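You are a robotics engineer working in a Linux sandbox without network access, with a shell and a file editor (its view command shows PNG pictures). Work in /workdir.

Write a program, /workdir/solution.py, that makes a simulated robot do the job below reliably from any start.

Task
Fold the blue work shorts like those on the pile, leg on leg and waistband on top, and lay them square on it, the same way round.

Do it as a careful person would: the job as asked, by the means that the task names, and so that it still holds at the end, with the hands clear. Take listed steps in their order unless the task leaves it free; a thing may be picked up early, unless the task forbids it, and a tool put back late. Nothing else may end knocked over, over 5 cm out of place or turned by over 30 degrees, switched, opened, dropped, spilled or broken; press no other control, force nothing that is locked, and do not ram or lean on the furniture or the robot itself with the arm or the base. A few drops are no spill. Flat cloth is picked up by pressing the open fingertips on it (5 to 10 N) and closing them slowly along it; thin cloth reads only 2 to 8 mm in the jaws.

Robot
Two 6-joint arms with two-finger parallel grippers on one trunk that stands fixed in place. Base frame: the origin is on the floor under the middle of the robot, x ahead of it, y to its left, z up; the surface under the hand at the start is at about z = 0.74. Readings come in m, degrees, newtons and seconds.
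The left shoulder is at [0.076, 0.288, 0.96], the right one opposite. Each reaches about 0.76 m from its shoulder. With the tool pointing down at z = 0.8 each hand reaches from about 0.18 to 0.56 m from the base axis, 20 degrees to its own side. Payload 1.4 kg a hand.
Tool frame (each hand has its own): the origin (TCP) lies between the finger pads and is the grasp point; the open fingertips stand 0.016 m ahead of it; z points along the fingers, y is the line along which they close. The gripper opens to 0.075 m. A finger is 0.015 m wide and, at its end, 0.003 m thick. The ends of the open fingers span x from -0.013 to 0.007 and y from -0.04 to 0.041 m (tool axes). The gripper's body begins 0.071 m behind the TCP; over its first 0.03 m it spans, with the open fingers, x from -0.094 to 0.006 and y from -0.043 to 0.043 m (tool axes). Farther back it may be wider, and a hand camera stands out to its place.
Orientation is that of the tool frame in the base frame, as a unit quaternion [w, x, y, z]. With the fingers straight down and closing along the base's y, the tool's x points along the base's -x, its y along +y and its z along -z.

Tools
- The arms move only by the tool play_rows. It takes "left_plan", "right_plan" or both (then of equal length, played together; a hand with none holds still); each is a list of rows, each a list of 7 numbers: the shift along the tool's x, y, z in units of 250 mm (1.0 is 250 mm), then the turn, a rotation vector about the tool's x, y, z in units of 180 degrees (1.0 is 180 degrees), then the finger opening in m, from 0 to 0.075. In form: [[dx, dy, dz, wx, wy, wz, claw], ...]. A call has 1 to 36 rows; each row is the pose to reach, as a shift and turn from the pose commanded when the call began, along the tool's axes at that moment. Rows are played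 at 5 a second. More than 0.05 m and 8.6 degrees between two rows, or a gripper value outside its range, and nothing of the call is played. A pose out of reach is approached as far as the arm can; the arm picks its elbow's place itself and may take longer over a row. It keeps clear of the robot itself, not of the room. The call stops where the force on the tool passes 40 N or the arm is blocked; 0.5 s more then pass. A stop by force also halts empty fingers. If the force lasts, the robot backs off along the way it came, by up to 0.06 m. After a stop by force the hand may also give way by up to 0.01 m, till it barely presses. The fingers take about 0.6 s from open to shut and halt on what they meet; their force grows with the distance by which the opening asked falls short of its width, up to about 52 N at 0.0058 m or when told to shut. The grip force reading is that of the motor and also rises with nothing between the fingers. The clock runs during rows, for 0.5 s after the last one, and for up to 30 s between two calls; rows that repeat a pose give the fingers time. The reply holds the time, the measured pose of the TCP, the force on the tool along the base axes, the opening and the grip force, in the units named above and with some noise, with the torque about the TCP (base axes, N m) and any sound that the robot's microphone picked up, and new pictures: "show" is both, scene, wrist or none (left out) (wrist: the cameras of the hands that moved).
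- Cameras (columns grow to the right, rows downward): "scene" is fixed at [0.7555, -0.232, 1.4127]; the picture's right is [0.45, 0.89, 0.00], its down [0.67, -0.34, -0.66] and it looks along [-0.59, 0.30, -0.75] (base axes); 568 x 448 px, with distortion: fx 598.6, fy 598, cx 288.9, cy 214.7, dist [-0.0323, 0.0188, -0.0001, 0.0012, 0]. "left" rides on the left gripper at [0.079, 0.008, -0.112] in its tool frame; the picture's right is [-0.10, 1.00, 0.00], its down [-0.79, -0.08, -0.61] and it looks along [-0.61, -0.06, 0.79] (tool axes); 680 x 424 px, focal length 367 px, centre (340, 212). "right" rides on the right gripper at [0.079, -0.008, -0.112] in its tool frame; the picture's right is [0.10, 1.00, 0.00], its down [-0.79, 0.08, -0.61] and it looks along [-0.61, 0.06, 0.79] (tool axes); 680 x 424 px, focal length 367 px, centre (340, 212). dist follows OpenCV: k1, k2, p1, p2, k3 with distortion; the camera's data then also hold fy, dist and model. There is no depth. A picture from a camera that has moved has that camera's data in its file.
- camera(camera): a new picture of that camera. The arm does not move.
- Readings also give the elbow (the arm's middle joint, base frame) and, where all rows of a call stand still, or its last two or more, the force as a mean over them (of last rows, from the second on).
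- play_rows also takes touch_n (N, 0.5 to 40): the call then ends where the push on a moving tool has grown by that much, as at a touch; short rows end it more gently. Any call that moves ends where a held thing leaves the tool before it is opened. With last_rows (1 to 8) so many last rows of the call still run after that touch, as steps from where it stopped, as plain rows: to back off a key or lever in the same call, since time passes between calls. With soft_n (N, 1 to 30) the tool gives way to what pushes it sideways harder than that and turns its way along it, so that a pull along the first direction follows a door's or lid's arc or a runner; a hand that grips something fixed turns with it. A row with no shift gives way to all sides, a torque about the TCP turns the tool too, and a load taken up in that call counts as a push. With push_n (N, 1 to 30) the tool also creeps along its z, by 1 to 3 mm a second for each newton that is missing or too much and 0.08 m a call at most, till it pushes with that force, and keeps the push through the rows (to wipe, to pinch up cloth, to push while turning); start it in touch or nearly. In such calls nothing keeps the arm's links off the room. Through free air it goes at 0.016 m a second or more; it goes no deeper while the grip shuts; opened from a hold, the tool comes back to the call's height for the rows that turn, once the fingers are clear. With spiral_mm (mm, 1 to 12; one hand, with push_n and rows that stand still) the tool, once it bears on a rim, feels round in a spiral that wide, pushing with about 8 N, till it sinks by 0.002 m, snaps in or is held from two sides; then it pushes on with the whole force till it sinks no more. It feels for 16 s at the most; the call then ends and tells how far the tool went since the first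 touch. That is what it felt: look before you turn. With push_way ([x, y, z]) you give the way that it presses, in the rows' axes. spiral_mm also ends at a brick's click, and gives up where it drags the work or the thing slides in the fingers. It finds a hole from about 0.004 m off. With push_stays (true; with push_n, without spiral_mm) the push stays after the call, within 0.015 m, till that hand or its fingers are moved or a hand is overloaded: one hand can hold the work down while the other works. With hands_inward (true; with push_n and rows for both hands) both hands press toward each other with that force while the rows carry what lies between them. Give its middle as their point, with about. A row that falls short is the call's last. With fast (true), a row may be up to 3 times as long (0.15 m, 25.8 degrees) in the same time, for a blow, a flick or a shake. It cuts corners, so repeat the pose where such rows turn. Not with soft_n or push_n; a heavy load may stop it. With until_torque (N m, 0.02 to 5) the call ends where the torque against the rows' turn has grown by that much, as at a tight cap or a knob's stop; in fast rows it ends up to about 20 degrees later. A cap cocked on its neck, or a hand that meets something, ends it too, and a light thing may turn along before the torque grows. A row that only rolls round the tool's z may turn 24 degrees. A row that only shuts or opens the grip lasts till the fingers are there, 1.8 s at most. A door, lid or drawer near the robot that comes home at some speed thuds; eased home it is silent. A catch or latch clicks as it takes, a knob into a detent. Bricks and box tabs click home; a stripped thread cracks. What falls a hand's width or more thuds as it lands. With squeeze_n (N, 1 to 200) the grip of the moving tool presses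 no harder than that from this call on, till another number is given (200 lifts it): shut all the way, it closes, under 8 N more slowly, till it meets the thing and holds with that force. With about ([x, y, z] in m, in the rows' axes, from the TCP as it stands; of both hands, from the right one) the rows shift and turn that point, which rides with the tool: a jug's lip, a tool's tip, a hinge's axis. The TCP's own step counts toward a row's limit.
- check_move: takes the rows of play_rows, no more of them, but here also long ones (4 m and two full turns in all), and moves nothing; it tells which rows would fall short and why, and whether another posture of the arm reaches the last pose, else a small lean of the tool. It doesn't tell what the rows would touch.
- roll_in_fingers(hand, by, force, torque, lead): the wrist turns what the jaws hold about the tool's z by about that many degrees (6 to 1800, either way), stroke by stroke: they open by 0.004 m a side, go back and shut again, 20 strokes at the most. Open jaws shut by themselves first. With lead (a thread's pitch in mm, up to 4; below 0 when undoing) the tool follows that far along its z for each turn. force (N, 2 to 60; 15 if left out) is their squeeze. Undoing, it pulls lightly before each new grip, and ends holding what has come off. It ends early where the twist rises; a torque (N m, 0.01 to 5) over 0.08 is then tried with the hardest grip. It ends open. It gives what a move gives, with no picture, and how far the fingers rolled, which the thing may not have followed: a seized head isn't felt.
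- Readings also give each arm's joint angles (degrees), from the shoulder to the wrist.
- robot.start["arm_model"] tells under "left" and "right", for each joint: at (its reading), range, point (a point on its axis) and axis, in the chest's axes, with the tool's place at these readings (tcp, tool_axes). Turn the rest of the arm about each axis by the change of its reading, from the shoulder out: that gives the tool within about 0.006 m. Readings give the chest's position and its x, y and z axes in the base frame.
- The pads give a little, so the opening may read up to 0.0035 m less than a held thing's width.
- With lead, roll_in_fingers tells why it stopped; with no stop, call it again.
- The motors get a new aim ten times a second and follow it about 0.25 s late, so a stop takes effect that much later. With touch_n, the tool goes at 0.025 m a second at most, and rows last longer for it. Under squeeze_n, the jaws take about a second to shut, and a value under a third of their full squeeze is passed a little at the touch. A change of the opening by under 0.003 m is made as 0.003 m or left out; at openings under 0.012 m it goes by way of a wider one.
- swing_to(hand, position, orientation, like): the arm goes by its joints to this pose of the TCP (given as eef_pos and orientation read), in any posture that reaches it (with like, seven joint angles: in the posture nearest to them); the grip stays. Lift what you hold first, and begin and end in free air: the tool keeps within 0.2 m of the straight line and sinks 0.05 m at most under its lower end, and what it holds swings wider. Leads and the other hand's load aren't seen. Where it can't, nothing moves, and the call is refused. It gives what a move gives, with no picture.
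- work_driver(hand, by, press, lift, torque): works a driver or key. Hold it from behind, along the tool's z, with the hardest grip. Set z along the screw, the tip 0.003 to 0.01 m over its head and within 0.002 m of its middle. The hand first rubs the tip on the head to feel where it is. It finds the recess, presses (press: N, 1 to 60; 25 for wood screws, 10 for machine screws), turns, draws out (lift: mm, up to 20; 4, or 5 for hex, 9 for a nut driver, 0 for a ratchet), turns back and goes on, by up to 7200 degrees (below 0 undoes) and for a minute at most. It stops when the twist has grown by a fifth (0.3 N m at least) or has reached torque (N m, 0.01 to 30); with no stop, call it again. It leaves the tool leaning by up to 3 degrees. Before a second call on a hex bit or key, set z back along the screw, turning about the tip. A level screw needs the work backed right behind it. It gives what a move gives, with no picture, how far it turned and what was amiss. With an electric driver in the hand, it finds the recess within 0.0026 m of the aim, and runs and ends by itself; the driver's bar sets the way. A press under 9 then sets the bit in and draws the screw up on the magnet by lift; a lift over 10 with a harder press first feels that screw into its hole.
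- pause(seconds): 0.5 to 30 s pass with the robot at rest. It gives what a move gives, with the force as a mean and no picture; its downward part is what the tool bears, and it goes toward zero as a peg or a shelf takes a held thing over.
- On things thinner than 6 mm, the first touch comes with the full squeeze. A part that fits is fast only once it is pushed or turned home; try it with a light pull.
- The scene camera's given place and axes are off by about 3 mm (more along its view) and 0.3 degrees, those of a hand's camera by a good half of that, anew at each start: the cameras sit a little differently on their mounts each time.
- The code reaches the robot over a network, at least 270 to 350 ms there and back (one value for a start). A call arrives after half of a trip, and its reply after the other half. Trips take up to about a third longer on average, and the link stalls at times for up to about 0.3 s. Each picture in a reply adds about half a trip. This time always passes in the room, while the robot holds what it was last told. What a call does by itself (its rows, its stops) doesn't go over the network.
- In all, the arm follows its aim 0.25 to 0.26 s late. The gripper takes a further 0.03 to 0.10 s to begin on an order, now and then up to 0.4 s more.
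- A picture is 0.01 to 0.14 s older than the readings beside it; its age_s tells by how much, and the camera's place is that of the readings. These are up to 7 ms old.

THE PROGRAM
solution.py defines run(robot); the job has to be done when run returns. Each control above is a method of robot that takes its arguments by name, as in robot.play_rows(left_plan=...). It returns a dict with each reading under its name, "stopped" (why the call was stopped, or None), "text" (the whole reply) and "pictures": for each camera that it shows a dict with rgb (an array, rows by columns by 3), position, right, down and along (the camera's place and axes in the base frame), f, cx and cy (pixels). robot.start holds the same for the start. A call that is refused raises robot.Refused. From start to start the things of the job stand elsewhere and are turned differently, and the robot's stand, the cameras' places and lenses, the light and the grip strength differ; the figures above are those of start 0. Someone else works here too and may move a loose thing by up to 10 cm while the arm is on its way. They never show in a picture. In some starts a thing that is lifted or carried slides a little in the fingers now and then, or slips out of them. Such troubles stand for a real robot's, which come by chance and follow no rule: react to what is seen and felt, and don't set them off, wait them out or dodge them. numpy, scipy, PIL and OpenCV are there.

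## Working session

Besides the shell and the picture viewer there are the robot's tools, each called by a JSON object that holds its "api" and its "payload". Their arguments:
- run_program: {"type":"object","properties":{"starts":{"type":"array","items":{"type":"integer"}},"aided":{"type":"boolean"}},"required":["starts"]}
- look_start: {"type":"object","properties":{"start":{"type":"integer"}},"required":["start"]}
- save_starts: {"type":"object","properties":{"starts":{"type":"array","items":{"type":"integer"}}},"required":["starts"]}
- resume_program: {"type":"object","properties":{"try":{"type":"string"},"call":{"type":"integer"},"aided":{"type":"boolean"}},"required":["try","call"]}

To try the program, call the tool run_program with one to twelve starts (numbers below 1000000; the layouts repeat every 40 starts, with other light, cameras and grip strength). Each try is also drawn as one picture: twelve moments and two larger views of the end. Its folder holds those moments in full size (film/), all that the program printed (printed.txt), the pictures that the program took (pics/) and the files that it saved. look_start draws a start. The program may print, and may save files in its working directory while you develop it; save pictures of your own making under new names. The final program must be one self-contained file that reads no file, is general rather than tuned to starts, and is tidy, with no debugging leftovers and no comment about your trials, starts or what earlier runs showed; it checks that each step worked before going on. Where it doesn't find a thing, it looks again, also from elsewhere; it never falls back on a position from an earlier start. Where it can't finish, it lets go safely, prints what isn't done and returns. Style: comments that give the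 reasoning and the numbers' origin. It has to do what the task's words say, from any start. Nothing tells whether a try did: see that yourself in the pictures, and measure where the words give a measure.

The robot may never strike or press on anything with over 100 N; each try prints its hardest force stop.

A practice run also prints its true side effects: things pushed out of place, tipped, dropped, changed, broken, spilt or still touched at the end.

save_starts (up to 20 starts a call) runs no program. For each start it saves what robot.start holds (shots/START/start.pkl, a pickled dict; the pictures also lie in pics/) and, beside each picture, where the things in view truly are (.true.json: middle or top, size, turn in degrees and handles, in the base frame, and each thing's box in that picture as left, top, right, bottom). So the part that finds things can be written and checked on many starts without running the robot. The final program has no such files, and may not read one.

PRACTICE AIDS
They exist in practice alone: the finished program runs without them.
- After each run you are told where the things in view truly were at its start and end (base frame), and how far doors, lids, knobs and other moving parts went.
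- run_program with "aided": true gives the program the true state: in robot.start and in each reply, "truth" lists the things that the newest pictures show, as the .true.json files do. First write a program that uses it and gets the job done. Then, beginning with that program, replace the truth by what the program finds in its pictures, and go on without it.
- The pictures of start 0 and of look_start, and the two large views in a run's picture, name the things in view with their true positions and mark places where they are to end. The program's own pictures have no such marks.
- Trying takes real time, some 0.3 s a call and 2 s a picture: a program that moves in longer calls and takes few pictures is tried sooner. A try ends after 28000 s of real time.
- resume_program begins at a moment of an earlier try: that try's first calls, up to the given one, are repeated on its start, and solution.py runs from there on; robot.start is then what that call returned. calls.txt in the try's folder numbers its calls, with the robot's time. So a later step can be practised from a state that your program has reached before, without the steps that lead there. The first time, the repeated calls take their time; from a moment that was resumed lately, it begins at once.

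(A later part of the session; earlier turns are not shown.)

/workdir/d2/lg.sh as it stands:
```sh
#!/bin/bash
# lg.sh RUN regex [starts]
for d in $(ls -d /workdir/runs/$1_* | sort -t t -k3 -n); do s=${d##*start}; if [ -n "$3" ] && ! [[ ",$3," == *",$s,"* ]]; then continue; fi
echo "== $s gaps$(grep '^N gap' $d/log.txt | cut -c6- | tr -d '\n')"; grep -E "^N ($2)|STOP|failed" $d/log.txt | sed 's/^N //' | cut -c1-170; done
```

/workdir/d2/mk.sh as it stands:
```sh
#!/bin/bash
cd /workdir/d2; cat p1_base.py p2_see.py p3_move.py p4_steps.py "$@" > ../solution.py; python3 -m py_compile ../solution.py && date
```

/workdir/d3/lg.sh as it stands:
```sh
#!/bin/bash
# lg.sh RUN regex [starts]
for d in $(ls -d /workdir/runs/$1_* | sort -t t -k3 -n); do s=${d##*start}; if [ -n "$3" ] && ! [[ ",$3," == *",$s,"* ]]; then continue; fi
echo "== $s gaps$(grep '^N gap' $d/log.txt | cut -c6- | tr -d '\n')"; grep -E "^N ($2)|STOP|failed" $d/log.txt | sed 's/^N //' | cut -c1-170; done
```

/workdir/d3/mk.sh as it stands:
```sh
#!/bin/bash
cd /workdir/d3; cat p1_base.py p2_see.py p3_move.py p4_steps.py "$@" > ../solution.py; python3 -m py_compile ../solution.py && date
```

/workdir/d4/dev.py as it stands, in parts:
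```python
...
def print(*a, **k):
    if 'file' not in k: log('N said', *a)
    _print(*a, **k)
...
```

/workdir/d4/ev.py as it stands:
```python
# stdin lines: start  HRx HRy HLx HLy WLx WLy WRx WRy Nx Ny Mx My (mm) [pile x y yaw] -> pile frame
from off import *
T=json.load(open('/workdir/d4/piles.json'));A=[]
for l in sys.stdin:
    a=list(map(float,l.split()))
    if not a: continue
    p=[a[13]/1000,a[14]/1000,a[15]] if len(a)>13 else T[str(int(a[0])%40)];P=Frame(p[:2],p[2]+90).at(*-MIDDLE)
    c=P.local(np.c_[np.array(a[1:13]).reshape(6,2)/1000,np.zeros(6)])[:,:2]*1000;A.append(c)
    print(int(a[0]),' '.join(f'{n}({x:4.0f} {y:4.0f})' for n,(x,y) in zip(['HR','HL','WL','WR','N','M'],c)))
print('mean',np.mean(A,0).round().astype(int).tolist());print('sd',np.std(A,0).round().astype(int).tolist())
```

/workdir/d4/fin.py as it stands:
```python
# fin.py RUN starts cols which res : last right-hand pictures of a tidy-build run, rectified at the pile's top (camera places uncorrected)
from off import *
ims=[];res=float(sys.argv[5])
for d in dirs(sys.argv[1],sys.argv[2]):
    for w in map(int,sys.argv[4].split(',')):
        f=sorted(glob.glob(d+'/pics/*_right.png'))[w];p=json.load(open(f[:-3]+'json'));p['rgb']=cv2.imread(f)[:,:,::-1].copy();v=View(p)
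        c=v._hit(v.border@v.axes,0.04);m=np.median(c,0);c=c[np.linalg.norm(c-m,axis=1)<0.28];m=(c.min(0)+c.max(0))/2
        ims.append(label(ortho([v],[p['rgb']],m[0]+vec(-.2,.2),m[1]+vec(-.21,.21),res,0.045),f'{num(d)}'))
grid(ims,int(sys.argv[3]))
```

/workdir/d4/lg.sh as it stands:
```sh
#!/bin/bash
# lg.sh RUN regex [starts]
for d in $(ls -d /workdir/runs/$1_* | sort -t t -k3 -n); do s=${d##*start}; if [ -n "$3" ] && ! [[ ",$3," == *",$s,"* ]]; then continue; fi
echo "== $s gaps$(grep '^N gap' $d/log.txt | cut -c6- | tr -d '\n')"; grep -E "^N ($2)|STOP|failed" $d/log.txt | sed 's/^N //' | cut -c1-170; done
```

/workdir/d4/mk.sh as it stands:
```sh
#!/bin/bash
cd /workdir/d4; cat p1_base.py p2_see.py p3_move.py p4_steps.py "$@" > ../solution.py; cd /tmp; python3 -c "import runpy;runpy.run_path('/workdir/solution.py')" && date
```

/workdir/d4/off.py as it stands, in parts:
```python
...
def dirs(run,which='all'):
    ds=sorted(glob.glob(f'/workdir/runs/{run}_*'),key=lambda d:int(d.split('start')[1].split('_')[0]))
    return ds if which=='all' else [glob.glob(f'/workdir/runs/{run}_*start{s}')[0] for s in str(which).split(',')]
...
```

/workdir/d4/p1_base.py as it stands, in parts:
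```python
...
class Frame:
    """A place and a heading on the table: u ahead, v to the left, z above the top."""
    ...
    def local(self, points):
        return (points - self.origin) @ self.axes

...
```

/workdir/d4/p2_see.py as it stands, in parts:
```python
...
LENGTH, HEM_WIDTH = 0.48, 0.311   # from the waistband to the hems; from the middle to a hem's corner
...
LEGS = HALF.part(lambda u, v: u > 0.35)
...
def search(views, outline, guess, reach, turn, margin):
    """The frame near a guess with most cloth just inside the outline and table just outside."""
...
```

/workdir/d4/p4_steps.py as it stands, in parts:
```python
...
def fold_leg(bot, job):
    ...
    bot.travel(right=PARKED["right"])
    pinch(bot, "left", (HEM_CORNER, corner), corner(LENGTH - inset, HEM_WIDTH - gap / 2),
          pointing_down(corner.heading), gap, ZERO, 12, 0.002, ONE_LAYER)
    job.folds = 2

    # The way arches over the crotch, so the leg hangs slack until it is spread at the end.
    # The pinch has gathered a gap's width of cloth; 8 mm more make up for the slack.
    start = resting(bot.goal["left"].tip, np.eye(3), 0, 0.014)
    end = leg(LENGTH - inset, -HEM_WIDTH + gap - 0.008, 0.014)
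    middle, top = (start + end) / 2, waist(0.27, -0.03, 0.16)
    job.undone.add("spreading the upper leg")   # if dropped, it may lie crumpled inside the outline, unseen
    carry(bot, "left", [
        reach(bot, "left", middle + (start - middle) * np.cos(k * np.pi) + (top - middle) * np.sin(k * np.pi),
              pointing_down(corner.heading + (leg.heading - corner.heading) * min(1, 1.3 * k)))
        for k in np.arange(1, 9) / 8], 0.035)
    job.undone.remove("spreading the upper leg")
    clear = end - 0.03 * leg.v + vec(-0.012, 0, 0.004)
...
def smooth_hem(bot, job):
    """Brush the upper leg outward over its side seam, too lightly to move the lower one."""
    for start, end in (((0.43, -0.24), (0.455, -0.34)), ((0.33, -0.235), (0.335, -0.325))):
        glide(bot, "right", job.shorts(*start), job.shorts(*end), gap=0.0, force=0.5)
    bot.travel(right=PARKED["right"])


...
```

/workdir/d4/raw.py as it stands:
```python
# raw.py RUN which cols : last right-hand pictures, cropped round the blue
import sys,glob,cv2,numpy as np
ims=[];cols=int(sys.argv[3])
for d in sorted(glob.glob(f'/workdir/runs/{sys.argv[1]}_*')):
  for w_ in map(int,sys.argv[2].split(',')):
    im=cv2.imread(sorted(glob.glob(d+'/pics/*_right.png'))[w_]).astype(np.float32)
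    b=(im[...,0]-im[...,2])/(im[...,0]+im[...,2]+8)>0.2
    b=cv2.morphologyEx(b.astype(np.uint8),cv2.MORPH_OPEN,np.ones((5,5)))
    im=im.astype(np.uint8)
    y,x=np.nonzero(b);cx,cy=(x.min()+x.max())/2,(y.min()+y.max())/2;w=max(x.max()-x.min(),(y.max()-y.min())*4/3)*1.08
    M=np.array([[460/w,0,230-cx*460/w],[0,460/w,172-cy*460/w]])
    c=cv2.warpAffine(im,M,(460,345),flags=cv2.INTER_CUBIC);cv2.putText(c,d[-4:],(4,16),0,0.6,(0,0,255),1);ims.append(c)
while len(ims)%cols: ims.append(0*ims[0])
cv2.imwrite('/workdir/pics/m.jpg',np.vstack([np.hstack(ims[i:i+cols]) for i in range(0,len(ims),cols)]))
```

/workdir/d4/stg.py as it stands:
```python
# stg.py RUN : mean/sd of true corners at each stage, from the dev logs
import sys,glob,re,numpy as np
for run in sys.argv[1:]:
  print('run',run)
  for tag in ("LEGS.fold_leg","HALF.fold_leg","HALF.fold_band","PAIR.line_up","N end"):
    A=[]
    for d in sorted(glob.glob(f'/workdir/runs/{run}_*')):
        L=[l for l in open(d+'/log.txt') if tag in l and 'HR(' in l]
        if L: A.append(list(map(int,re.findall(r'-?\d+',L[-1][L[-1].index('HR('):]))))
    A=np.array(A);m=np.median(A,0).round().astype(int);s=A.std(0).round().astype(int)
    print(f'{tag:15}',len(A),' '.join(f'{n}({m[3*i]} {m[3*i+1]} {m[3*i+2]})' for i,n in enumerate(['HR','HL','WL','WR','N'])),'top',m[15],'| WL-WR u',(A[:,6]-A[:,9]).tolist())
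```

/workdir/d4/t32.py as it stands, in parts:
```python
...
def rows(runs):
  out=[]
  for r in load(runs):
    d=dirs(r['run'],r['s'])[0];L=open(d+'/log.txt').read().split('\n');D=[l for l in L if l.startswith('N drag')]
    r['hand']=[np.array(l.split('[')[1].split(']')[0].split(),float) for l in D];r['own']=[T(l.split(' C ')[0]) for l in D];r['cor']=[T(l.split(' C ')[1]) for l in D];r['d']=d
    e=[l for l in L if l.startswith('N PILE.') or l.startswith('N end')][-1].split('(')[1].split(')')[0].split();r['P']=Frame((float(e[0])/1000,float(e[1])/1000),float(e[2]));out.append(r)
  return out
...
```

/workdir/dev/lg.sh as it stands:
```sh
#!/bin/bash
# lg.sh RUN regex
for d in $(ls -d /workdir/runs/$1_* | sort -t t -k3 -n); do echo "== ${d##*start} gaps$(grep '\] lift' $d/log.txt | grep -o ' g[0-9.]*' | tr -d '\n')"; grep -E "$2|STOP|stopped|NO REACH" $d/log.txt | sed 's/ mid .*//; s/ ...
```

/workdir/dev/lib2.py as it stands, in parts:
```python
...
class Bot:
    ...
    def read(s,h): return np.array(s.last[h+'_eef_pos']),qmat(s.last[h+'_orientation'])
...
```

{"api": "run_program", "payload": {"starts": [1060,1061,1062,1063,1064,1065,1066,1067,1068,1069,1070,1071]}}

```text
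start 1060: the program ran to its end; ended at 208 s after 65 calls; force stops 0; side effects: none; picture: runs/035_start1060/film.png
truly, at the start (base frame, m): blue work shorts middle [0.426, 0.0, 0.743], its own corners (two of the hem, then the upper outer ends) [[0.685, -0.3, 0.746], [0.641, 0.333, 0.746], [0.171, 0.181, 0.747], [0.199, -0.211, 0.751]], the middle of its top edge [0.185, -0.017, 0.742], 100% lying open
truly, at the end (base frame, m): blue work shorts middle [0.361, -0.525, 0.781], its own corners (two of the hem, then the upper outer ends) [[0.426, -0.707, 0.774], [0.409, -0.702, 0.792], [0.513, -0.567, 0.78], [0.486, -0.606, 0.78]], the middle of its top edge [0.514, -0.424, 0.801], 32% lying open; folded blue shorts middle [0.371, -0.554, 0.764], turned -98.0 degrees; folded blue shorts middle [0.354, -0.545, 0.748], turned -100.0 degrees
The shorts are folded and lie square on the pile.

start 1061: the program ran to its end; ended at 222 s after 67 calls; force stops 0; side effects: none; picture: runs/035_start1061/film.png
truly, at the start (base frame, m): blue work shorts middle [0.426, -0.1, 0.743], its own corners (two of the hem, then the upper outer ends) [[0.685, -0.4, 0.746], [0.641, 0.233, 0.746], [0.171, 0.081, 0.747], [0.199, -0.311, 0.751]], the middle of its top edge [0.185, -0.117, 0.742], 100% lying open
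truly, at the end (base frame, m): blue work shorts middle [0.406, -0.615, 0.782], its own corners (two of the hem, then the upper outer ends) [[0.496, -0.788, 0.774], [0.487, -0.788, 0.787], [0.554, -0.648, 0.775], [0.537, -0.673, 0.782]], the middle of its top edge [0.541, -0.493, 0.802], 30% lying open; folded blue shorts middle [0.425, -0.629, 0.764], turned -88.0 degrees; folded blue shorts middle [0.405, -0.632, 0.748], turned -91.0 degrees
The shorts are folded and lie square on the pile.

start 1062: the program ran to its end; ended at 219 s after 67 calls; force stops 0; side effects: none; picture: runs/035_start1062/film.png
truly, at the start (base frame, m): blue work shorts middle [0.426, -0.1, 0.743], its own corners (two of the hem, then the upper outer ends) [[0.685, -0.4, 0.746], [0.641, 0.233, 0.746], [0.171, 0.081, 0.747], [0.199, -0.311, 0.751]], the middle of its top edge [0.185, -0.117, 0.742], 100% lying open; folded blue shorts middle [0.382, -0.611, 0.764], turned -76.0 degrees; folded blue shorts middle [0.364, -0.608, 0.748], turned -79.0 degrees
truly, at the end (base frame, m): blue work shorts middle [0.36, -0.588, 0.782], its own corners (two of the hem, then the upper outer ends) [[0.473, -0.737, 0.785], [0.449, -0.749, 0.791], [0.518, -0.578, 0.777], [0.509, -0.618, 0.78]], the middle of its top edge [0.471, -0.437, 0.802], 31% lying open
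The shorts are folded and lie square on the pile.

start 1063: the program ran to its end; ended at 226 s after 69 calls; force stops 0; side effects: none; picture: runs/035_start1063/film.png
truly, at the start (base frame, m): blue work shorts middle [0.426, 0.0, 0.743], its own corners (two of the hem, then the upper outer ends) [[0.685, -0.3, 0.746], [0.641, 0.333, 0.746], [0.171, 0.181, 0.747], [0.199, -0.211, 0.751]], the middle of its top edge [0.185, -0.017, 0.742], 100% lying open; folded blue shorts middle [0.407, -0.531, 0.764], turned -91.0 degrees; folded blue shorts middle [0.387, -0.532, 0.748], turned -93.0 degrees
truly, at the end (base frame, m): blue work shorts middle [0.386, -0.507, 0.782], its own corners (two of the hem, then the upper outer ends) [[0.475, -0.68, 0.774], [0.465, -0.679, 0.79], [0.536, -0.534, 0.78], [0.519, -0.568, 0.786]], the middle of its top edge [0.523, -0.385, 0.8], 30% lying open; folded blue shorts middle [0.407, -0.531, 0.764], turned -91.0 degrees; folded blue shorts middle [0.387, -0.532, 0.748], turned -93.0 degrees
The shorts are folded and lie square on the pile.

start 1064: the program ran to its end; ended at 204 s after 65 calls; force stops 0; side effects: none; picture: runs/035_start1064/film.png
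truly, at the start (base frame, m): blue work shorts middle [0.426, 0.0, 0.743], its own corners (two of the hem, then the upper outer ends) [[0.685, -0.3, 0.746], [0.641, 0.333, 0.746], [0.171, 0.181, 0.747], [0.199, -0.211, 0.751]], the middle of its top edge [0.185, -0.017, 0.742], 100% lying open
truly, at the end (base frame, m): blue work shorts middle [0.377, -0.535, 0.782], its own corners (two of the hem, then the upper outer ends) [[0.394, -0.719, 0.774], [0.389, -0.725, 0.785], [0.502, -0.629, 0.775], [0.487, -0.631, 0.797]], the middle of its top edge [0.556, -0.461, 0.797], 30% lying open; folded blue shorts middle [0.39, -0.56, 0.764], turned -107.0 degrees; folded blue shorts middle [0.381, -0.544, 0.748], turned -110.0 degrees
The shorts are folded and lie square on the pile.

start 1065: the program ran to its end; ended at 210 s after 65 calls; force stops 0; side effects: none; picture: runs/035_start1065/film.png
truly, at the start (base frame, m): blue work shorts middle [0.426, 0.0, 0.743], its own corners (two of the hem, then the upper outer ends) [[0.685, -0.3, 0.746], [0.641, 0.333, 0.746], [0.171, 0.181, 0.747], [0.199, -0.211, 0.751]], the middle of its top edge [0.185, -0.017, 0.742], 100% lying open; folded blue shorts middle [0.449, -0.497, 0.748], turned -114.0 degrees; folded blue shorts middle [0.454, -0.515, 0.764], turned -112.0 degrees
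truly, at the end (base frame, m): blue work shorts middle [0.448, -0.49, 0.782], its own corners (two of the hem, then the upper outer ends) [[0.456, -0.684, 0.774], [0.443, -0.669, 0.795], [0.584, -0.574, 0.777], [0.542, -0.607, 0.782]], the middle of its top edge [0.625, -0.44, 0.799], 32% lying open; folded blue shorts middle [0.454, -0.515, 0.764], turned -112.0 degrees; folded blue shorts middle [0.449, -0.497, 0.748], turned -114.0 degrees
The shorts are folded and lie square on the pile.

start 1066: the program ran to its end; ended at 206 s after 65 calls; force stops 0; side effects: none; picture: runs/035_start1066/film.png
truly, at the start (base frame, m): blue work shorts middle [0.426, 0.0, 0.743], its own corners (two of the hem, then the upper outer ends) [[0.685, -0.3, 0.746], [0.641, 0.333, 0.746], [0.171, 0.181, 0.747], [0.199, -0.211, 0.751]], the middle of its top edge [0.185, -0.017, 0.742], 100% lying open; folded blue shorts middle [0.401, -0.494, 0.764], turned -97.0 degrees; folded blue shorts middle [0.383, -0.486, 0.748], turned -99.0 degrees
truly, at the end (base frame, m): blue work shorts middle [0.388, -0.472, 0.782], its own corners (two of the hem, then the upper outer ends) [[0.467, -0.645, 0.772], [0.448, -0.641, 0.794], [0.546, -0.506, 0.772], [0.517, -0.548, 0.781]], the middle of its top edge [0.537, -0.362, 0.801], 31% lying open; folded blue shorts middle [0.383, -0.486, 0.748], turned -99.0 degrees
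The shorts are folded and lie square on the pile.

start 1067: the program ran to its end; ended at 209 s after 65 calls; force stops 0; side effects: none; picture: runs/035_start1067/film.png
truly, at the start (base frame, m): blue work shorts middle [0.426, 0.0, 0.743], its own corners (two of the hem, then the upper outer ends) [[0.685, -0.3, 0.746], [0.641, 0.333, 0.746], [0.171, 0.181, 0.747], [0.199, -0.211, 0.751]], the middle of its top edge [0.185, -0.017, 0.742], 100% lying open; folded blue shorts middle [0.339, -0.511, 0.764], turned -92.0 degrees; folded blue shorts middle [0.319, -0.51, 0.748], turned -95.0 degrees
truly, at the end (base frame, m): blue work shorts middle [0.326, -0.495, 0.782], its own corners (two of the hem, then the upper outer ends) [[0.419, -0.667, 0.765], [0.402, -0.667, 0.79], [0.472, -0.527, 0.778], [0.454, -0.56, 0.781]], the middle of its top edge [0.464, -0.38, 0.8], 30% lying open; folded blue shorts middle [0.339, -0.511, 0.764], turned -92.0 degrees; folded blue shorts middle [0.319, -0.51, 0.748], turned -95.0 degrees
The shorts are folded and lie square on the pile.

start 1068: the program ran to its end; ended at 210 s after 65 calls; force stops 0; side effects: none; picture: runs/035_start1068/film.png
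truly, at the start (base frame, m): blue work shorts middle [0.476, -0.05, 0.743], its own corners (two of the hem, then the upper outer ends) [[0.735, -0.35, 0.746], [0.691, 0.283, 0.746], [0.221, 0.131, 0.747], [0.249, -0.261, 0.751]], the middle of its top edge [0.235, -0.067, 0.742], 100% lying open
truly, at the end (base frame, m): blue work shorts middle [0.418, -0.549, 0.782], its own corners (two of the hem, then the upper outer ends) [[0.507, -0.72, 0.774], [0.49, -0.721, 0.792], [0.575, -0.575, 0.778], [0.55, -0.612, 0.78]], the middle of its top edge [0.557, -0.43, 0.802], 30% lying open; folded blue shorts middle [0.436, -0.575, 0.764], turned -91.0 degrees; folded blue shorts middle [0.416, -0.574, 0.748], turned -94.0 degrees
The shorts are folded and lie square on the pile.

start 1069: the program ran to its end; ended at 211 s after 65 calls; force stops 0; side effects: none; picture: runs/035_start1069/film.png
truly, at the start (base frame, m): blue work shorts middle [0.476, -0.05, 0.743], its own corners (two of the hem, then the upper outer ends) [[0.735, -0.35, 0.746], [0.691, 0.283, 0.746], [0.221, 0.131, 0.747], [0.249, -0.261, 0.751]], the middle of its top edge [0.235, -0.067, 0.742], 100% lying open; folded blue shorts middle [0.417, -0.55, 0.764], turned -81.0 degrees; folded blue shorts middle [0.4, -0.549, 0.748], turned -84.0 degrees
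truly, at the end (base frame, m): blue work shorts middle [0.397, -0.527, 0.782], its own corners (two of the hem, then the upper outer ends) [[0.512, -0.683, 0.775], [0.503, -0.68, 0.79], [0.549, -0.525, 0.776], [0.535, -0.564, 0.785]], the middle of its top edge [0.513, -0.388, 0.801], 31% lying open; folded blue shorts middle [0.417, -0.55, 0.764], turned -81.0 degrees; folded blue shorts middle [0.4, -0.549, 0.748], turned -84.0 degrees
The shorts are folded and lie square on the pile.

start 1070: the program ran to its end; ended at 205 s after 65 calls; force stops 0; side effects: none; picture: runs/035_start1070/film.png
truly, at the start (base frame, m): blue work shorts middle [0.426, 0.0, 0.743], its own corners (two of the hem, then the upper outer ends) [[0.685, -0.3, 0.746], [0.641, 0.333, 0.746], [0.171, 0.181, 0.747], [0.199, -0.211, 0.751]], the middle of its top edge [0.185, -0.017, 0.742], 100% lying open; folded blue shorts middle [0.401, -0.491, 0.764], turned -96.0 degrees; folded blue shorts middle [0.382, -0.483, 0.748], turned -98.0 degrees
truly, at the end (base frame, m): blue work shorts middle [0.381, -0.468, 0.782], its own corners (two of the hem, then the upper outer ends) [[0.456, -0.647, 0.774], [0.441, -0.644, 0.792], [0.536, -0.5, 0.781], [0.51, -0.537, 0.781]], the middle of its top edge [0.528, -0.352, 0.803], 31% lying open; folded blue shorts middle [0.382, -0.483, 0.748], turned -98.0 degrees
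The shorts are folded and lie square on the pile.

start 1071: the program ran to its end; ended at 207 s after 65 calls; force stops 0; side effects: none; picture: runs/035_start1071/film.png
truly, at the start (base frame, m): blue work shorts middle [0.426, -0.05, 0.743], its own corners (two of the hem, then the upper outer ends) [[0.685, -0.35, 0.746], [0.641, 0.283, 0.746], [0.171, 0.131, 0.747], [0.199, -0.261, 0.751]], the middle of its top edge [0.185, -0.067, 0.742], 100% lying open; folded blue shorts middle [0.366, -0.589, 0.764], turned -93.0 degrees; folded blue shorts middle [0.345, -0.587, 0.748], turned -95.0 degrees
truly, at the end (base frame, m): blue work shorts middle [0.353, -0.565, 0.781], its own corners (two of the hem, then the upper outer ends) [[0.437, -0.738, 0.773], [0.421, -0.734, 0.791], [0.507, -0.598, 0.78], [0.485, -0.633, 0.782]], the middle of its top edge [0.497, -0.448, 0.802], 31% lying open
The shorts are folded and lie square on the pile.
```

```bash
cd /workdir/d4; cat > e035.txt <<'E'
1060 426 -707 409 -702 513 -567 486 -606 514 -424 361 -525 371 -554 -98
1061 496 -788 487 -788 554 -648 537 -673 541 -493 406 -615 425 -629 -88
1062 473 -737 449 -749 518 -578 509 -618 471 -437 360 -588 382 -611 -76
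1063 475 -680 465 -679 536 -534 519 -568 523 -385 386 -507 407 -531 -91
1064 394 -719 389 -725 502 -629 487 -631 556 -461 377 -535 390 -560 -107
1065 456 -684 443 -669 584 -574 542 -607 625 -440 448 -490 454 -515 -112
1066 467 -645 448 -641 546 -506 517 -548 537 -362 388 -472 401 -494 -97
1067 419 -667 402 -667 472 -527 454 -560 464 -380 326 -495 339 -511 -92
1068 507 -720 490 -721 575 -575 550 -612 557 -430 418 -549 436 -575 -91
1069 512 -683 503 -680 549 -525 535 -564 513 -388 397 -527 417 -550 -81
1070 456 -647 441 -644 536 -500 510 -537 528 -352 381 -468 401 -491 -96
1071 437 -738 421 -734 507 -598 485 -633 497 -448 353 -565 366 -589 -93
E
python3 ev.py < e035.txt; python3 fin.py 035 all 6 -2,-1 0.0016
```

```text
1060 HR( 207 -295) HL( 189 -292) WL( 273 -144) WR( 252 -186) N( 255   -2) M( 117 -124)
1061 HR( 196 -312) HL( 187 -312) WL( 259 -174) WR( 241 -199) N( 252  -19) M( 113 -136)
1062 HR( 189 -295) HL( 163 -301) WL( 271 -152) WR( 253 -189) N( 259   -4) M( 115 -123)
1063 HR( 202 -299) HL( 192 -298) WL( 260 -152) WR( 244 -186) N( 244   -3) M( 110 -127)
1064 HR( 181 -302) HL( 178 -309) WL( 258 -184) WR( 245 -191) N( 261   -8) M( 111 -131)
1065 HR( 196 -307) HL( 178 -298) WL( 274 -157) WR( 247 -203) N( 261  -17) M( 116 -130)
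1066 HR( 215 -293) HL( 196 -291) WL( 276 -145) WR( 253 -190) N( 250   -3) M( 115 -131)
1067 HR( 216 -304) HL( 199 -305) WL( 264 -162) WR( 248 -196) N( 251  -16) M( 117 -135)
1068 HR( 205 -295) HL( 188 -296) WL( 270 -149) WR( 246 -186) N( 249   -4) M( 113 -125)
1069 HR( 204 -297) HL( 196 -293) WL( 265 -147) WR( 245 -183) N( 251   -6) M( 115 -125)
1070 HR( 202 -300) HL( 187 -299) WL( 266 -146) WR( 244 -185) N( 243    1) M( 109 -130)
1071 HR( 210 -296) HL( 194 -293) WL( 272 -153) WR( 252 -189) N( 254   -3) M( 117 -128)
mean [[202, -300], [187, -299], [268, -155], [247, -190], [253, -7], [114, -129]]
sd [[10, 6], [10, 6], [6, 12], [4, 6], [6, 6], [3, 4]]
```

View /workdir/pics/m.jpg

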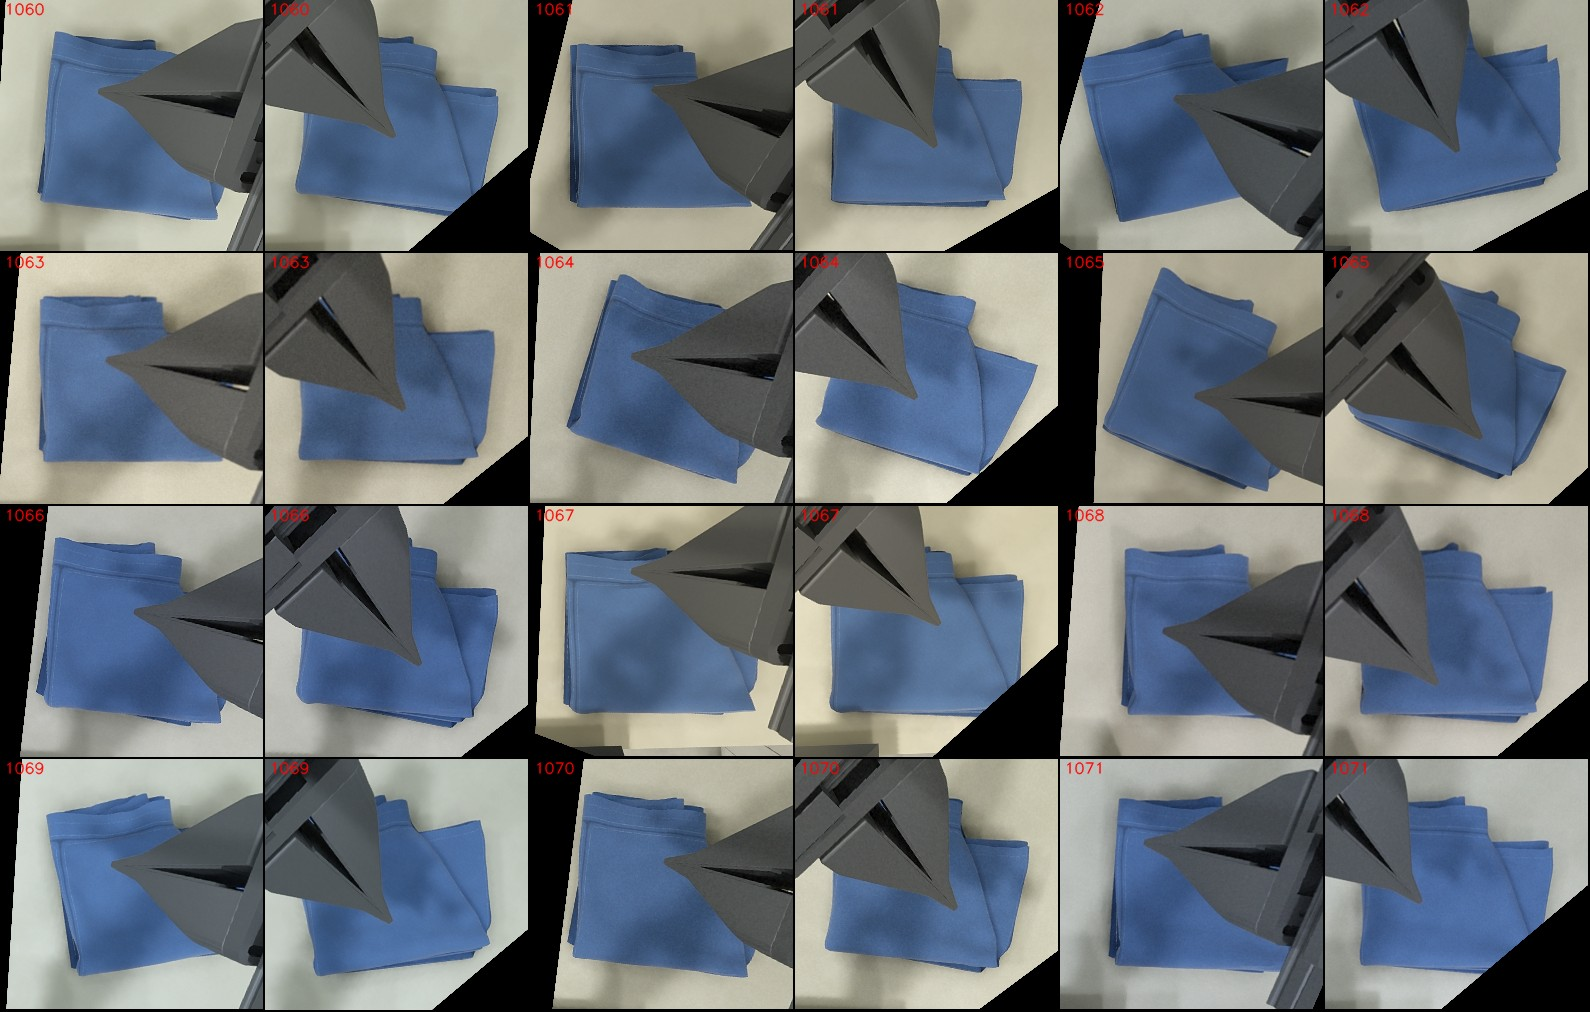

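```bash
cd /workdir/d4; cat > t50.py <<'E'
from off import *
import re
for run in sys.argv[1:]:
  A=[]
  for d in dirs(run):
    L=open(d+'/log.txt').read().split('\n');F=None;rows=[]
    for i,l in enumerate(L):
        if l.startswith('N LEGS.fold_leg'):
            x,y,h=map(float,re.search(r'\((.*?)\)',l).group(1).split());F=Frame((x/1000,y/1000),h)
        if F and l.startswith('[') and re.search(r'\] (fold_leg/carry|fold_leg \||smooth_hem/glide|fold_leg/look)',l):
            m=re.search(r'\|([lr]) \[(.*?)\] e\[(.*?)\]',l);p=F.local(np.array(m.group(2).split(),float)/1000)*1000;e=np.array(m.group(3).split(),float)@F.axes
            t=L[i+1] if L[i+1].strip().startswith('T') else None
            c=F.local(np.array(re.findall(r'-?\d+',t)[:15],float).reshape(5,3)/1000)*1000 if t else np.full((5,3),np.nan)
            rows.append((l.split()[1],p,e,c,l))
    A.append(rows)
  n=min(map(len,A))
  for k in range(-8,0):
    r=[a[k] for a in A];md=lambda j:np.nanmedian([x[j] for x in r],0).round().astype(int).tolist()
    print(r[0][0],'tip',md(1),'err',md(2),'HR HL WL WR N',md(3))
  print(A[0][-8][4]);print(A[0][-7][4])
E
python3 t50.py 031 034 2>&1 | grep -v Warn | cut -c1-220
```

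```text
fold_leg tip [92, -543, 210] err [1, -1, 0] HR HL WL WR N [[482, -321, 4], [200, 243, 2], [14, -190, 29], [16, -208, 8], [7, -15, 10]]
fold_leg/carry tip [452, -271, 22] err [2, 3, 8] HR HL WL WR N [[492, -326, 3], [475, -250, 27], [25, -194, 29], [16, -206, 8], [18, -14, 10]]
fold_leg tip [411, -279, 84] err [2, 2, -4] HR HL WL WR N [[490, -330, 3], [481, -283, 32], [24, -194, 29], [16, -206, 8], [18, -14, 10]]
fold_leg/look_from_both_sides tip [217, 49, 211] err [2, -2, -1] HR HL WL WR N [[490, -330, 3], [481, -283, 31], [24, -194, 29], [16, -206, 8], [18, -14, 10]]
smooth_hem/glide tip [442, -248, 75] err [-1, 2, 0] HR HL WL WR N [[490, -330, 3], [481, -283, 31], [24, -194, 29], [16, -206, 8], [18, -14, 10]]
smooth_hem/glide tip [467, -349, 67] err [-1, 0, -6] HR HL WL WR N [[490, -332, 3], [484, -323, 21], [24, -196, 29], [16, -206, 8], [19, -14, 11]]
smooth_hem/glide tip [345, -245, 70] err [0, -1, -2] HR HL WL WR N [[490, -332, 3], [484, -323, 21], [24, -196, 29], [16, -206, 8], [19, -14, 11]]
smooth_hem/glide tip [346, -334, 65] err [-2, 0, -5] HR HL WL WR N [[490, -333, 2], [484, -324, 20], [24, -196, 29], [16, -206, 8], [19, -14, 11]]
[45.8|203] fold_leg |r [ 301 -362 951] e[ 1 -2 1] F[3 1 2] g0.0 q[ -8 0 108 75 88 -67]
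[65.5|348] fold_leg/carry |l [643 -69 759] e[0 4 5] F[-5 3 1] g3.7 q[31 76 41 15 88 33]
fold_leg tip [98, -544, 210] err [1, -1, 0] HR HL WL WR N [[482, -320, 4], [208, 247, 2], [27, -191, 31], [14, -205, 8], [8, -15, 12]]
fold_leg/carry tip [457, -271, 23] err [2, 3, 9] HR HL WL WR N [[496, -328, 3], [477, -248, 25], [38, -194, 29], [17, -205, 9], [22, -14, 13]]
fold_leg tip [416, -280, 85] err [2, 2, -3] HR HL WL WR N [[494, -330, 3], [485, -282, 35], [38, -194, 29], [17, -205, 9], [22, -13, 13]]
fold_leg/look_from_both_sides tip [214, 49, 211] err [1, -2, -2] HR HL WL WR N [[494, -330, 3], [485, -281, 35], [38, -194, 29], [17, -205, 9], [22, -13, 13]]
smooth_hem/glide tip [443, -251, 74] err [-3, 1, 0] HR HL WL WR N [[494, -330, 3], [485, -281, 35], [38, -194, 29], [17, -205, 9], [22, -13, 13]]
smooth_hem/glide tip [469, -352, 66] err [-2, 0, -8] HR HL WL WR N [[494, -332, 3], [487, -321, 21], [38, -195, 28], [18, -205, 9], [24, -14, 13]]
smooth_hem/glide tip [348, -245, 68] err [0, -1, -2] HR HL WL WR N [[494, -332, 3], [487, -322, 21], [38, -195, 28], [18, -205, 9], [24, -14, 13]]
smooth_hem/glide tip [349, -336, 64] err [-2, 0, -6] HR HL WL WR N [[494, -333, 3], [487, -322, 21], [38, -196, 28], [18, -205, 8], [24, -14, 13]]
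[45.4|142] fold_leg |r [ 301 -362 951] e[ 1 -2 1] F[1 1 0] g0.0 q[ -8 0 107 76 88 -67]
[61.1|251] fold_leg/carry |l [652 -72 769] e[ 4 1 15] F[-8 5 2] g3.7 q[31 77 36 17 88 33]
```

```bash
cd /workdir/d4; python3 - <<'E'
s=open('p4_steps.py').read()
s=s.replace("end = leg(LENGTH - inset, -HEM_WIDTH + gap - 0.008, 0.014)","end = leg(LENGTH - inset + 0.01, -HEM_WIDTH + gap + 0.004, 0.014)")
s=s.replace("((0.43, -0.24), (0.455, -0.34))","((0.435, -0.23), (0.475, -0.33))")
open('p4_steps.py','w').write(s)
E
diff p4_steps.py old10/p4_033.py; ./mk.sh dev.py
```

```text
244c244
<     end = leg(LENGTH - inset + 0.01, -HEM_WIDTH + gap + 0.004, 0.014)
---
>     end = leg(LENGTH - inset, -HEM_WIDTH + gap - 0.008, 0.014)
260c260
<     for start, end in (((0.435, -0.23), (0.475, -0.33)), ((0.33, -0.235), (0.335, -0.325))):
---
>     for start, end in (((0.43, -0.24), (0.455, -0.34)), ((0.33, -0.235), (0.335, -0.325))):
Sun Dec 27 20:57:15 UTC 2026
```

{"api": "run_program", "payload": {"starts": [12,75,92,115,154,1018,1019,1025], "aided": true}}

```text
start 12: the program ran to its end; ended at 202 s after 66 calls; force stops 0; side effects: none; picture: runs/036_start12/film.png
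truly, at the start (base frame, m): blue work shorts middle [0.426, 0.05, 0.743], its own corners (two of the hem, then the upper outer ends) [[0.685, -0.25, 0.746], [0.641, 0.383, 0.746], [0.171, 0.231, 0.747], [0.199, -0.161, 0.751]], the middle of its top edge [0.185, 0.033, 0.742], 100% lying open
truly, at the end (base frame, m): blue work shorts middle [0.367, -0.466, 0.781], its own corners (two of the hem, then the upper outer ends) [[0.51, -0.599, 0.773], [0.503, -0.589, 0.791], [0.522, -0.451, 0.774], [0.509, -0.479, 0.781]], the middle of its top edge [0.453, -0.3, 0.801], 30% lying open; folded blue shorts middle [0.393, -0.484, 0.764], turned -71.0 degrees; folded blue shorts middle [0.37, -0.479, 0.748], turned -74.0 degrees
The shorts are folded and lie square on the pile.

start 75: the program ran to its end; ended at 222 s after 67 calls; force stops 0; side effects: none; picture: runs/036_start75/film.png
truly, at the start (base frame, m): blue work shorts middle [0.476, -0.1, 0.743], its own corners (two of the hem, then the upper outer ends) [[0.735, -0.4, 0.746], [0.691, 0.233, 0.746], [0.221, 0.081, 0.747], [0.249, -0.311, 0.751]], the middle of its top edge [0.235, -0.117, 0.742], 100% lying open
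truly, at the end (base frame, m): blue work shorts middle [0.401, -0.615, 0.782], its own corners (two of the hem, then the upper outer ends) [[0.501, -0.779, 0.773], [0.496, -0.764, 0.796], [0.557, -0.641, 0.774], [0.544, -0.659, 0.793]], the middle of its top edge [0.53, -0.475, 0.799], 30% lying open; folded blue shorts middle [0.413, -0.632, 0.764], turned -81.0 degrees; folded blue shorts middle [0.396, -0.631, 0.748], turned -83.0 degrees
The shorts are folded and lie square on the pile.

start 92: the program ran to its end; ended at 201 s after 65 calls; force stops 0; side effects: none; picture: runs/036_start92/film.png
truly, at the start (base frame, m): blue work shorts middle [0.426, 0.05, 0.743], its own corners (two of the hem, then the upper outer ends) [[0.685, -0.25, 0.746], [0.641, 0.383, 0.746], [0.171, 0.231, 0.747], [0.199, -0.161, 0.751]], the middle of its top edge [0.185, 0.033, 0.742], 100% lying open; folded blue shorts middle [0.393, -0.484, 0.764], turned -71.0 degrees; folded blue shorts middle [0.37, -0.479, 0.748], turned -74.0 degrees
truly, at the end (base frame, m): blue work shorts middle [0.369, -0.476, 0.782], its own corners (two of the hem, then the upper outer ends) [[0.505, -0.614, 0.774], [0.489, -0.606, 0.803], [0.527, -0.463, 0.774], [0.516, -0.483, 0.787]], the middle of its top edge [0.46, -0.308, 0.801], 30% lying open; folded blue shorts middle [0.393, -0.484, 0.764], turned -71.0 degrees; folded blue shorts middle [0.37, -0.479, 0.748], turned -74.0 degrees
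The shorts are folded and lie square on the pile.

start 115: the program ran to its end; ended at 219 s after 67 calls; force stops 0; side effects: none; picture: runs/036_start115/film.png
truly, at the start (base frame, m): blue work shorts middle [0.476, -0.1, 0.743], its own corners (two of the hem, then the upper outer ends) [[0.735, -0.4, 0.746], [0.691, 0.233, 0.746], [0.221, 0.081, 0.747], [0.249, -0.311, 0.751]], the middle of its top edge [0.235, -0.117, 0.742], 100% lying open
truly, at the end (base frame, m): blue work shorts middle [0.401, -0.622, 0.782], its own corners (two of the hem, then the upper outer ends) [[0.505, -0.779, 0.773], [0.501, -0.776, 0.791], [0.547, -0.654, 0.775], [0.537, -0.67, 0.791]], the middle of its top edge [0.532, -0.488, 0.798], 30% lying open; folded blue shorts middle [0.413, -0.632, 0.764], turned -81.0 degrees; folded blue shorts middle [0.396, -0.631, 0.748], turned -83.0 degrees
The shorts are folded and lie square on the pile.

start 154: the program ran to its end; ended at 203 s after 65 calls; force stops 0; side effects: none; picture: runs/036_start154/film.png
truly, at the start (base frame, m): blue work shorts middle [0.426, 0.05, 0.743], its own corners (two of the hem, then the upper outer ends) [[0.685, -0.25, 0.746], [0.641, 0.383, 0.746], [0.171, 0.231, 0.747], [0.199, -0.161, 0.751]], the middle of its top edge [0.185, 0.033, 0.742], 100% lying open
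truly, at the end (base frame, m): blue work shorts middle [0.407, -0.445, 0.782], its own corners (two of the hem, then the upper outer ends) [[0.496, -0.613, 0.774], [0.492, -0.601, 0.794], [0.558, -0.484, 0.775], [0.547, -0.498, 0.788]], the middle of its top edge [0.546, -0.314, 0.799], 30% lying open; folded blue shorts middle [0.425, -0.456, 0.764], turned -86.0 degrees; folded blue shorts middle [0.406, -0.457, 0.748], turned -88.0 degrees
The shorts are folded and lie square on the pile.

start 1018: the program ran to its end; ended at 208 s after 65 calls; force stops 0; side effects: none; picture: runs/036_start1018/film.png
truly, at the start (base frame, m): blue work shorts middle [0.442, 0.065, 0.743], its own corners (two of the hem, then the upper outer ends) [[0.714, -0.223, 0.747], [0.642, 0.407, 0.747], [0.179, 0.234, 0.747], [0.225, -0.156, 0.751]], the middle of its top edge [0.202, 0.037, 0.742], 100% lying open
truly, at the end (base frame, m): blue work shorts middle [0.383, -0.524, 0.782], its own corners (two of the hem, then the upper outer ends) [[0.505, -0.674, 0.774], [0.498, -0.667, 0.795], [0.542, -0.519, 0.774], [0.529, -0.548, 0.781]], the middle of its top edge [0.49, -0.367, 0.801], 31% lying open; folded blue shorts middle [0.405, -0.541, 0.764], turned -76.0 degrees; folded blue shorts middle [0.387, -0.538, 0.748], turned -79.0 degrees
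The shorts are folded and lie square on the pile.

start 1019: the program ran to its end; ended at 215 s after 67 calls; force stops 0; side effects: none; picture: runs/036_start1019/film.png
truly, at the start (base frame, m): blue work shorts middle [0.476, -0.1, 0.743], its own corners (two of the hem, then the upper outer ends) [[0.735, -0.4, 0.746], [0.691, 0.233, 0.746], [0.221, 0.081, 0.747], [0.249, -0.311, 0.751]], the middle of its top edge [0.235, -0.117, 0.742], 100% lying open
truly, at the end (base frame, m): blue work shorts middle [0.46, -0.602, 0.782], its own corners (two of the hem, then the upper outer ends) [[0.476, -0.793, 0.775], [0.476, -0.788, 0.791], [0.581, -0.693, 0.776], [0.562, -0.701, 0.794]], the middle of its top edge [0.637, -0.537, 0.8], 30% lying open; folded blue shorts middle [0.466, -0.62, 0.764], turned -109.0 degrees; folded blue shorts middle [0.458, -0.604, 0.748], turned -112.0 degrees
The shorts are folded and lie square on the pile.

start 1025: the program ran to its end; ended at 209 s after 65 calls; force stops 0; side effects: none; picture: runs/036_start1025/film.png
truly, at the start (base frame, m): blue work shorts middle [0.426, 0.0, 0.743], its own corners (two of the hem, then the upper outer ends) [[0.685, -0.3, 0.746], [0.641, 0.333, 0.746], [0.171, 0.181, 0.747], [0.199, -0.211, 0.751]], the middle of its top edge [0.185, -0.017, 0.742], 100% lying open
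truly, at the end (base frame, m): blue work shorts middle [0.435, -0.489, 0.782], its own corners (two of the hem, then the upper outer ends) [[0.43, -0.682, 0.773], [0.432, -0.669, 0.797], [0.56, -0.58, 0.779], [0.542, -0.599, 0.784]], the middle of its top edge [0.617, -0.428, 0.801], 31% lying open; folded blue shorts middle [0.454, -0.515, 0.764], turned -112.0 degrees; folded blue shorts middle [0.449, -0.497, 0.748], turned -114.0 degrees
The shorts are folded and lie square on the pile.
```

```bash
cd /workdir/d4; python3 stg.py 036; ./lg.sh 036 "end|said T[r]" | cut -c1-150;  python3 raw.py 036 -2 4
```

```text
run 036
LEGS.fold_leg   8 HR(482 -320 4) HL(198 242 2) WL(16 -191 31) WR(16 -209 8) N(7 -18 10) top 32 | WL-WR u [-5, 14, 7, 9, 1, -3, 3, -1]
HALF.fold_leg   8 HR(472 -322 3) HL(471 -263 32) WL(12 -187 30) WR(1 -198 8) N(0 -5 10) top 33 | WL-WR u [5, 20, 14, 15, 11, 11, 11, 11]
HALF.fold_band  8 HR(472 -320 3) HL(476 -301 20) WL(13 -188 30) WR(2 -200 8) N(1 -8 11) top 31 | WL-WR u [3, 21, 14, 16, 10, 10, 10, 10]
PAIR.line_up    8 HR(187 -318 3) HL(189 -294 24) WL(267 -168 3) WR(258 -178 26) N(259 6 26) top 34 | WL-WR u [12, 11, 3, 9, 7, 12, 13, 14]
N end           8 HR(197 -308 34) HL(191 -298 54) WL(265 -175 34) WR(248 -193 48) N(260 -9 60) top 63 | WL-WR u [20, 15, 10, 12, 21, 13, 16, 16]
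== 12 gaps 5.1 2.7 7.8 7.5
STOP fold_leg/pinch a move was stopped: stopped in row 5 (left hand): the held thing left the tool; the commanded pose is now the measured one []
end (218 -383 18.3) HR(210 -297 33) HL(206 -285 51) WL(267 -160 34) WR(246 -182 41) N(249 5 61) top 62
== 75 gaps 4.9 3.8 8.7 7.0
end (263 -508 9.3) HR(191 -306 33) HL(188 -290 56) WL(269 -179 34) WR(253 -194 53) N(269 -11 59) top 63
== 92 gaps 4.3 3.6 8.6 7.7
end (219 -386 18.5) HR(199 -307 34) HL(186 -295 63) WL(267 -171 34) WR(251 -187 47) N(253 -3 61) top 63
== 115 gaps 4.6 3.4 8.2 7.3
end (262 -505 9.0) HR(197 -309 33) HL(194 -305 51) WL(258 -192 35) WR(246 -206 51) N(269 -26 58) top 66
== 154 gaps 4.4 2.9 7.5 7.4
end (284 -320 4.5) HR(189 -309 34) HL(186 -297 54) WL(261 -185 35) WR(248 -198 48) N(262 -15 59) top 62
== 1018 gaps 7.8 3.1 9.1 6.8
end (239 -423 13.7) HR(199 -307 34) HL(194 -298 55) WL(272 -165 34) WR(252 -190 41) N(257 -5 61) top 63
== 1019 gaps 4.5 3.4 8.1 7.8
end (391 -438 -19.2) HR(197 -308 35) HL(196 -303 51) WL(263 -179 36) WR(248 -193 54) N(265 -13 60) top 65
== 1025 gaps 6.3 2.7 7.3 10.3
end (387 -325 -22.5) HR(177 -313 33) HL(173 -300 57) WL(258 -169 39) WR(248 -193 44) N(252 -7 61) top 68
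```

View /workdir/pics/m.jpg

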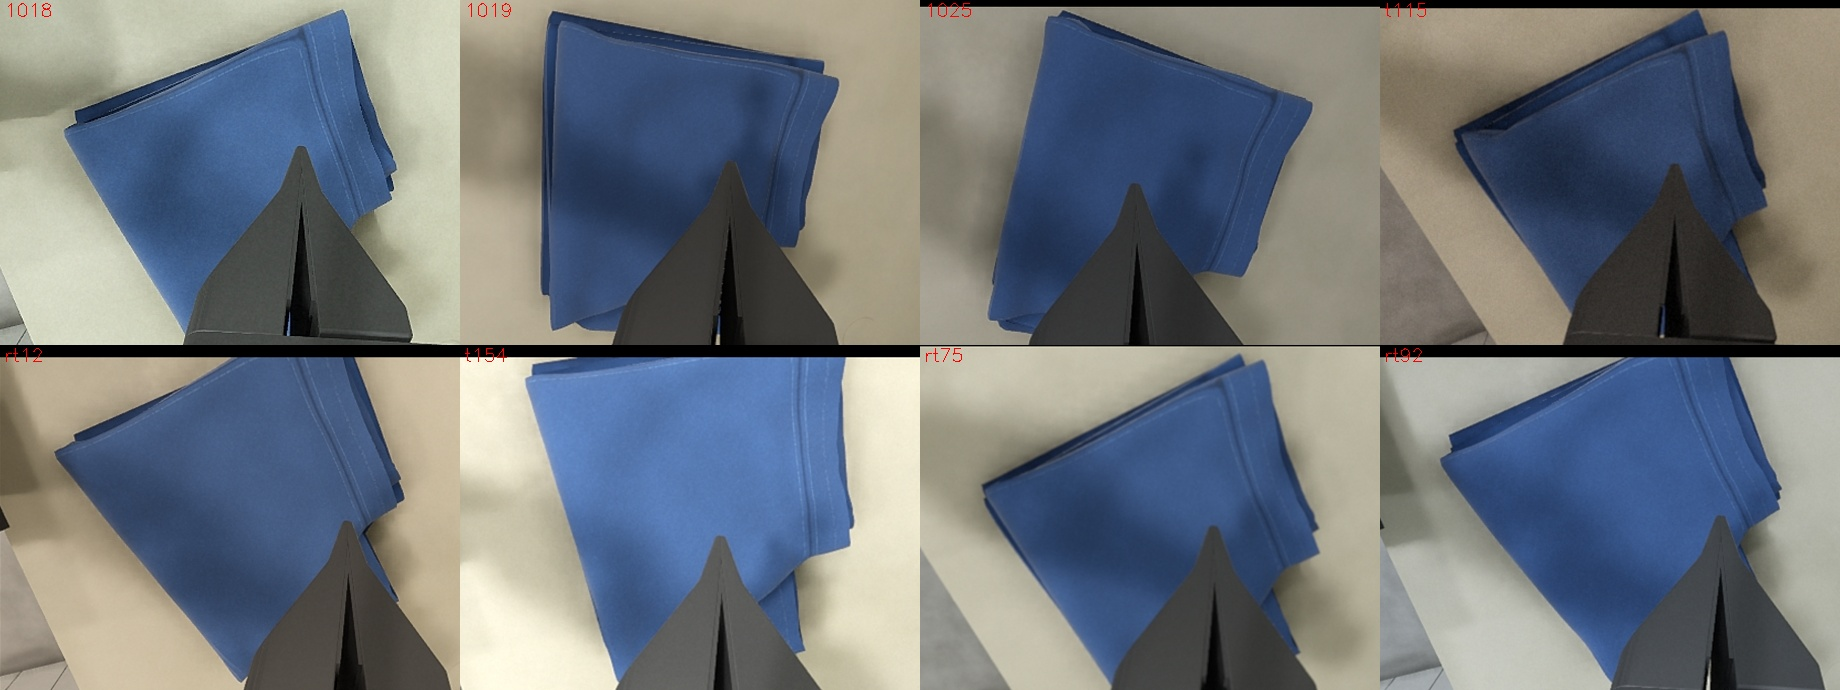

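```bash
cd /workdir/d4; cp old10/p4_033.py p4_steps.py; ./mk.sh; cmp ../solution.py ../runs/035_start1060/solution.py && echo identical
```

```text
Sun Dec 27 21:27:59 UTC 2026
identical
```

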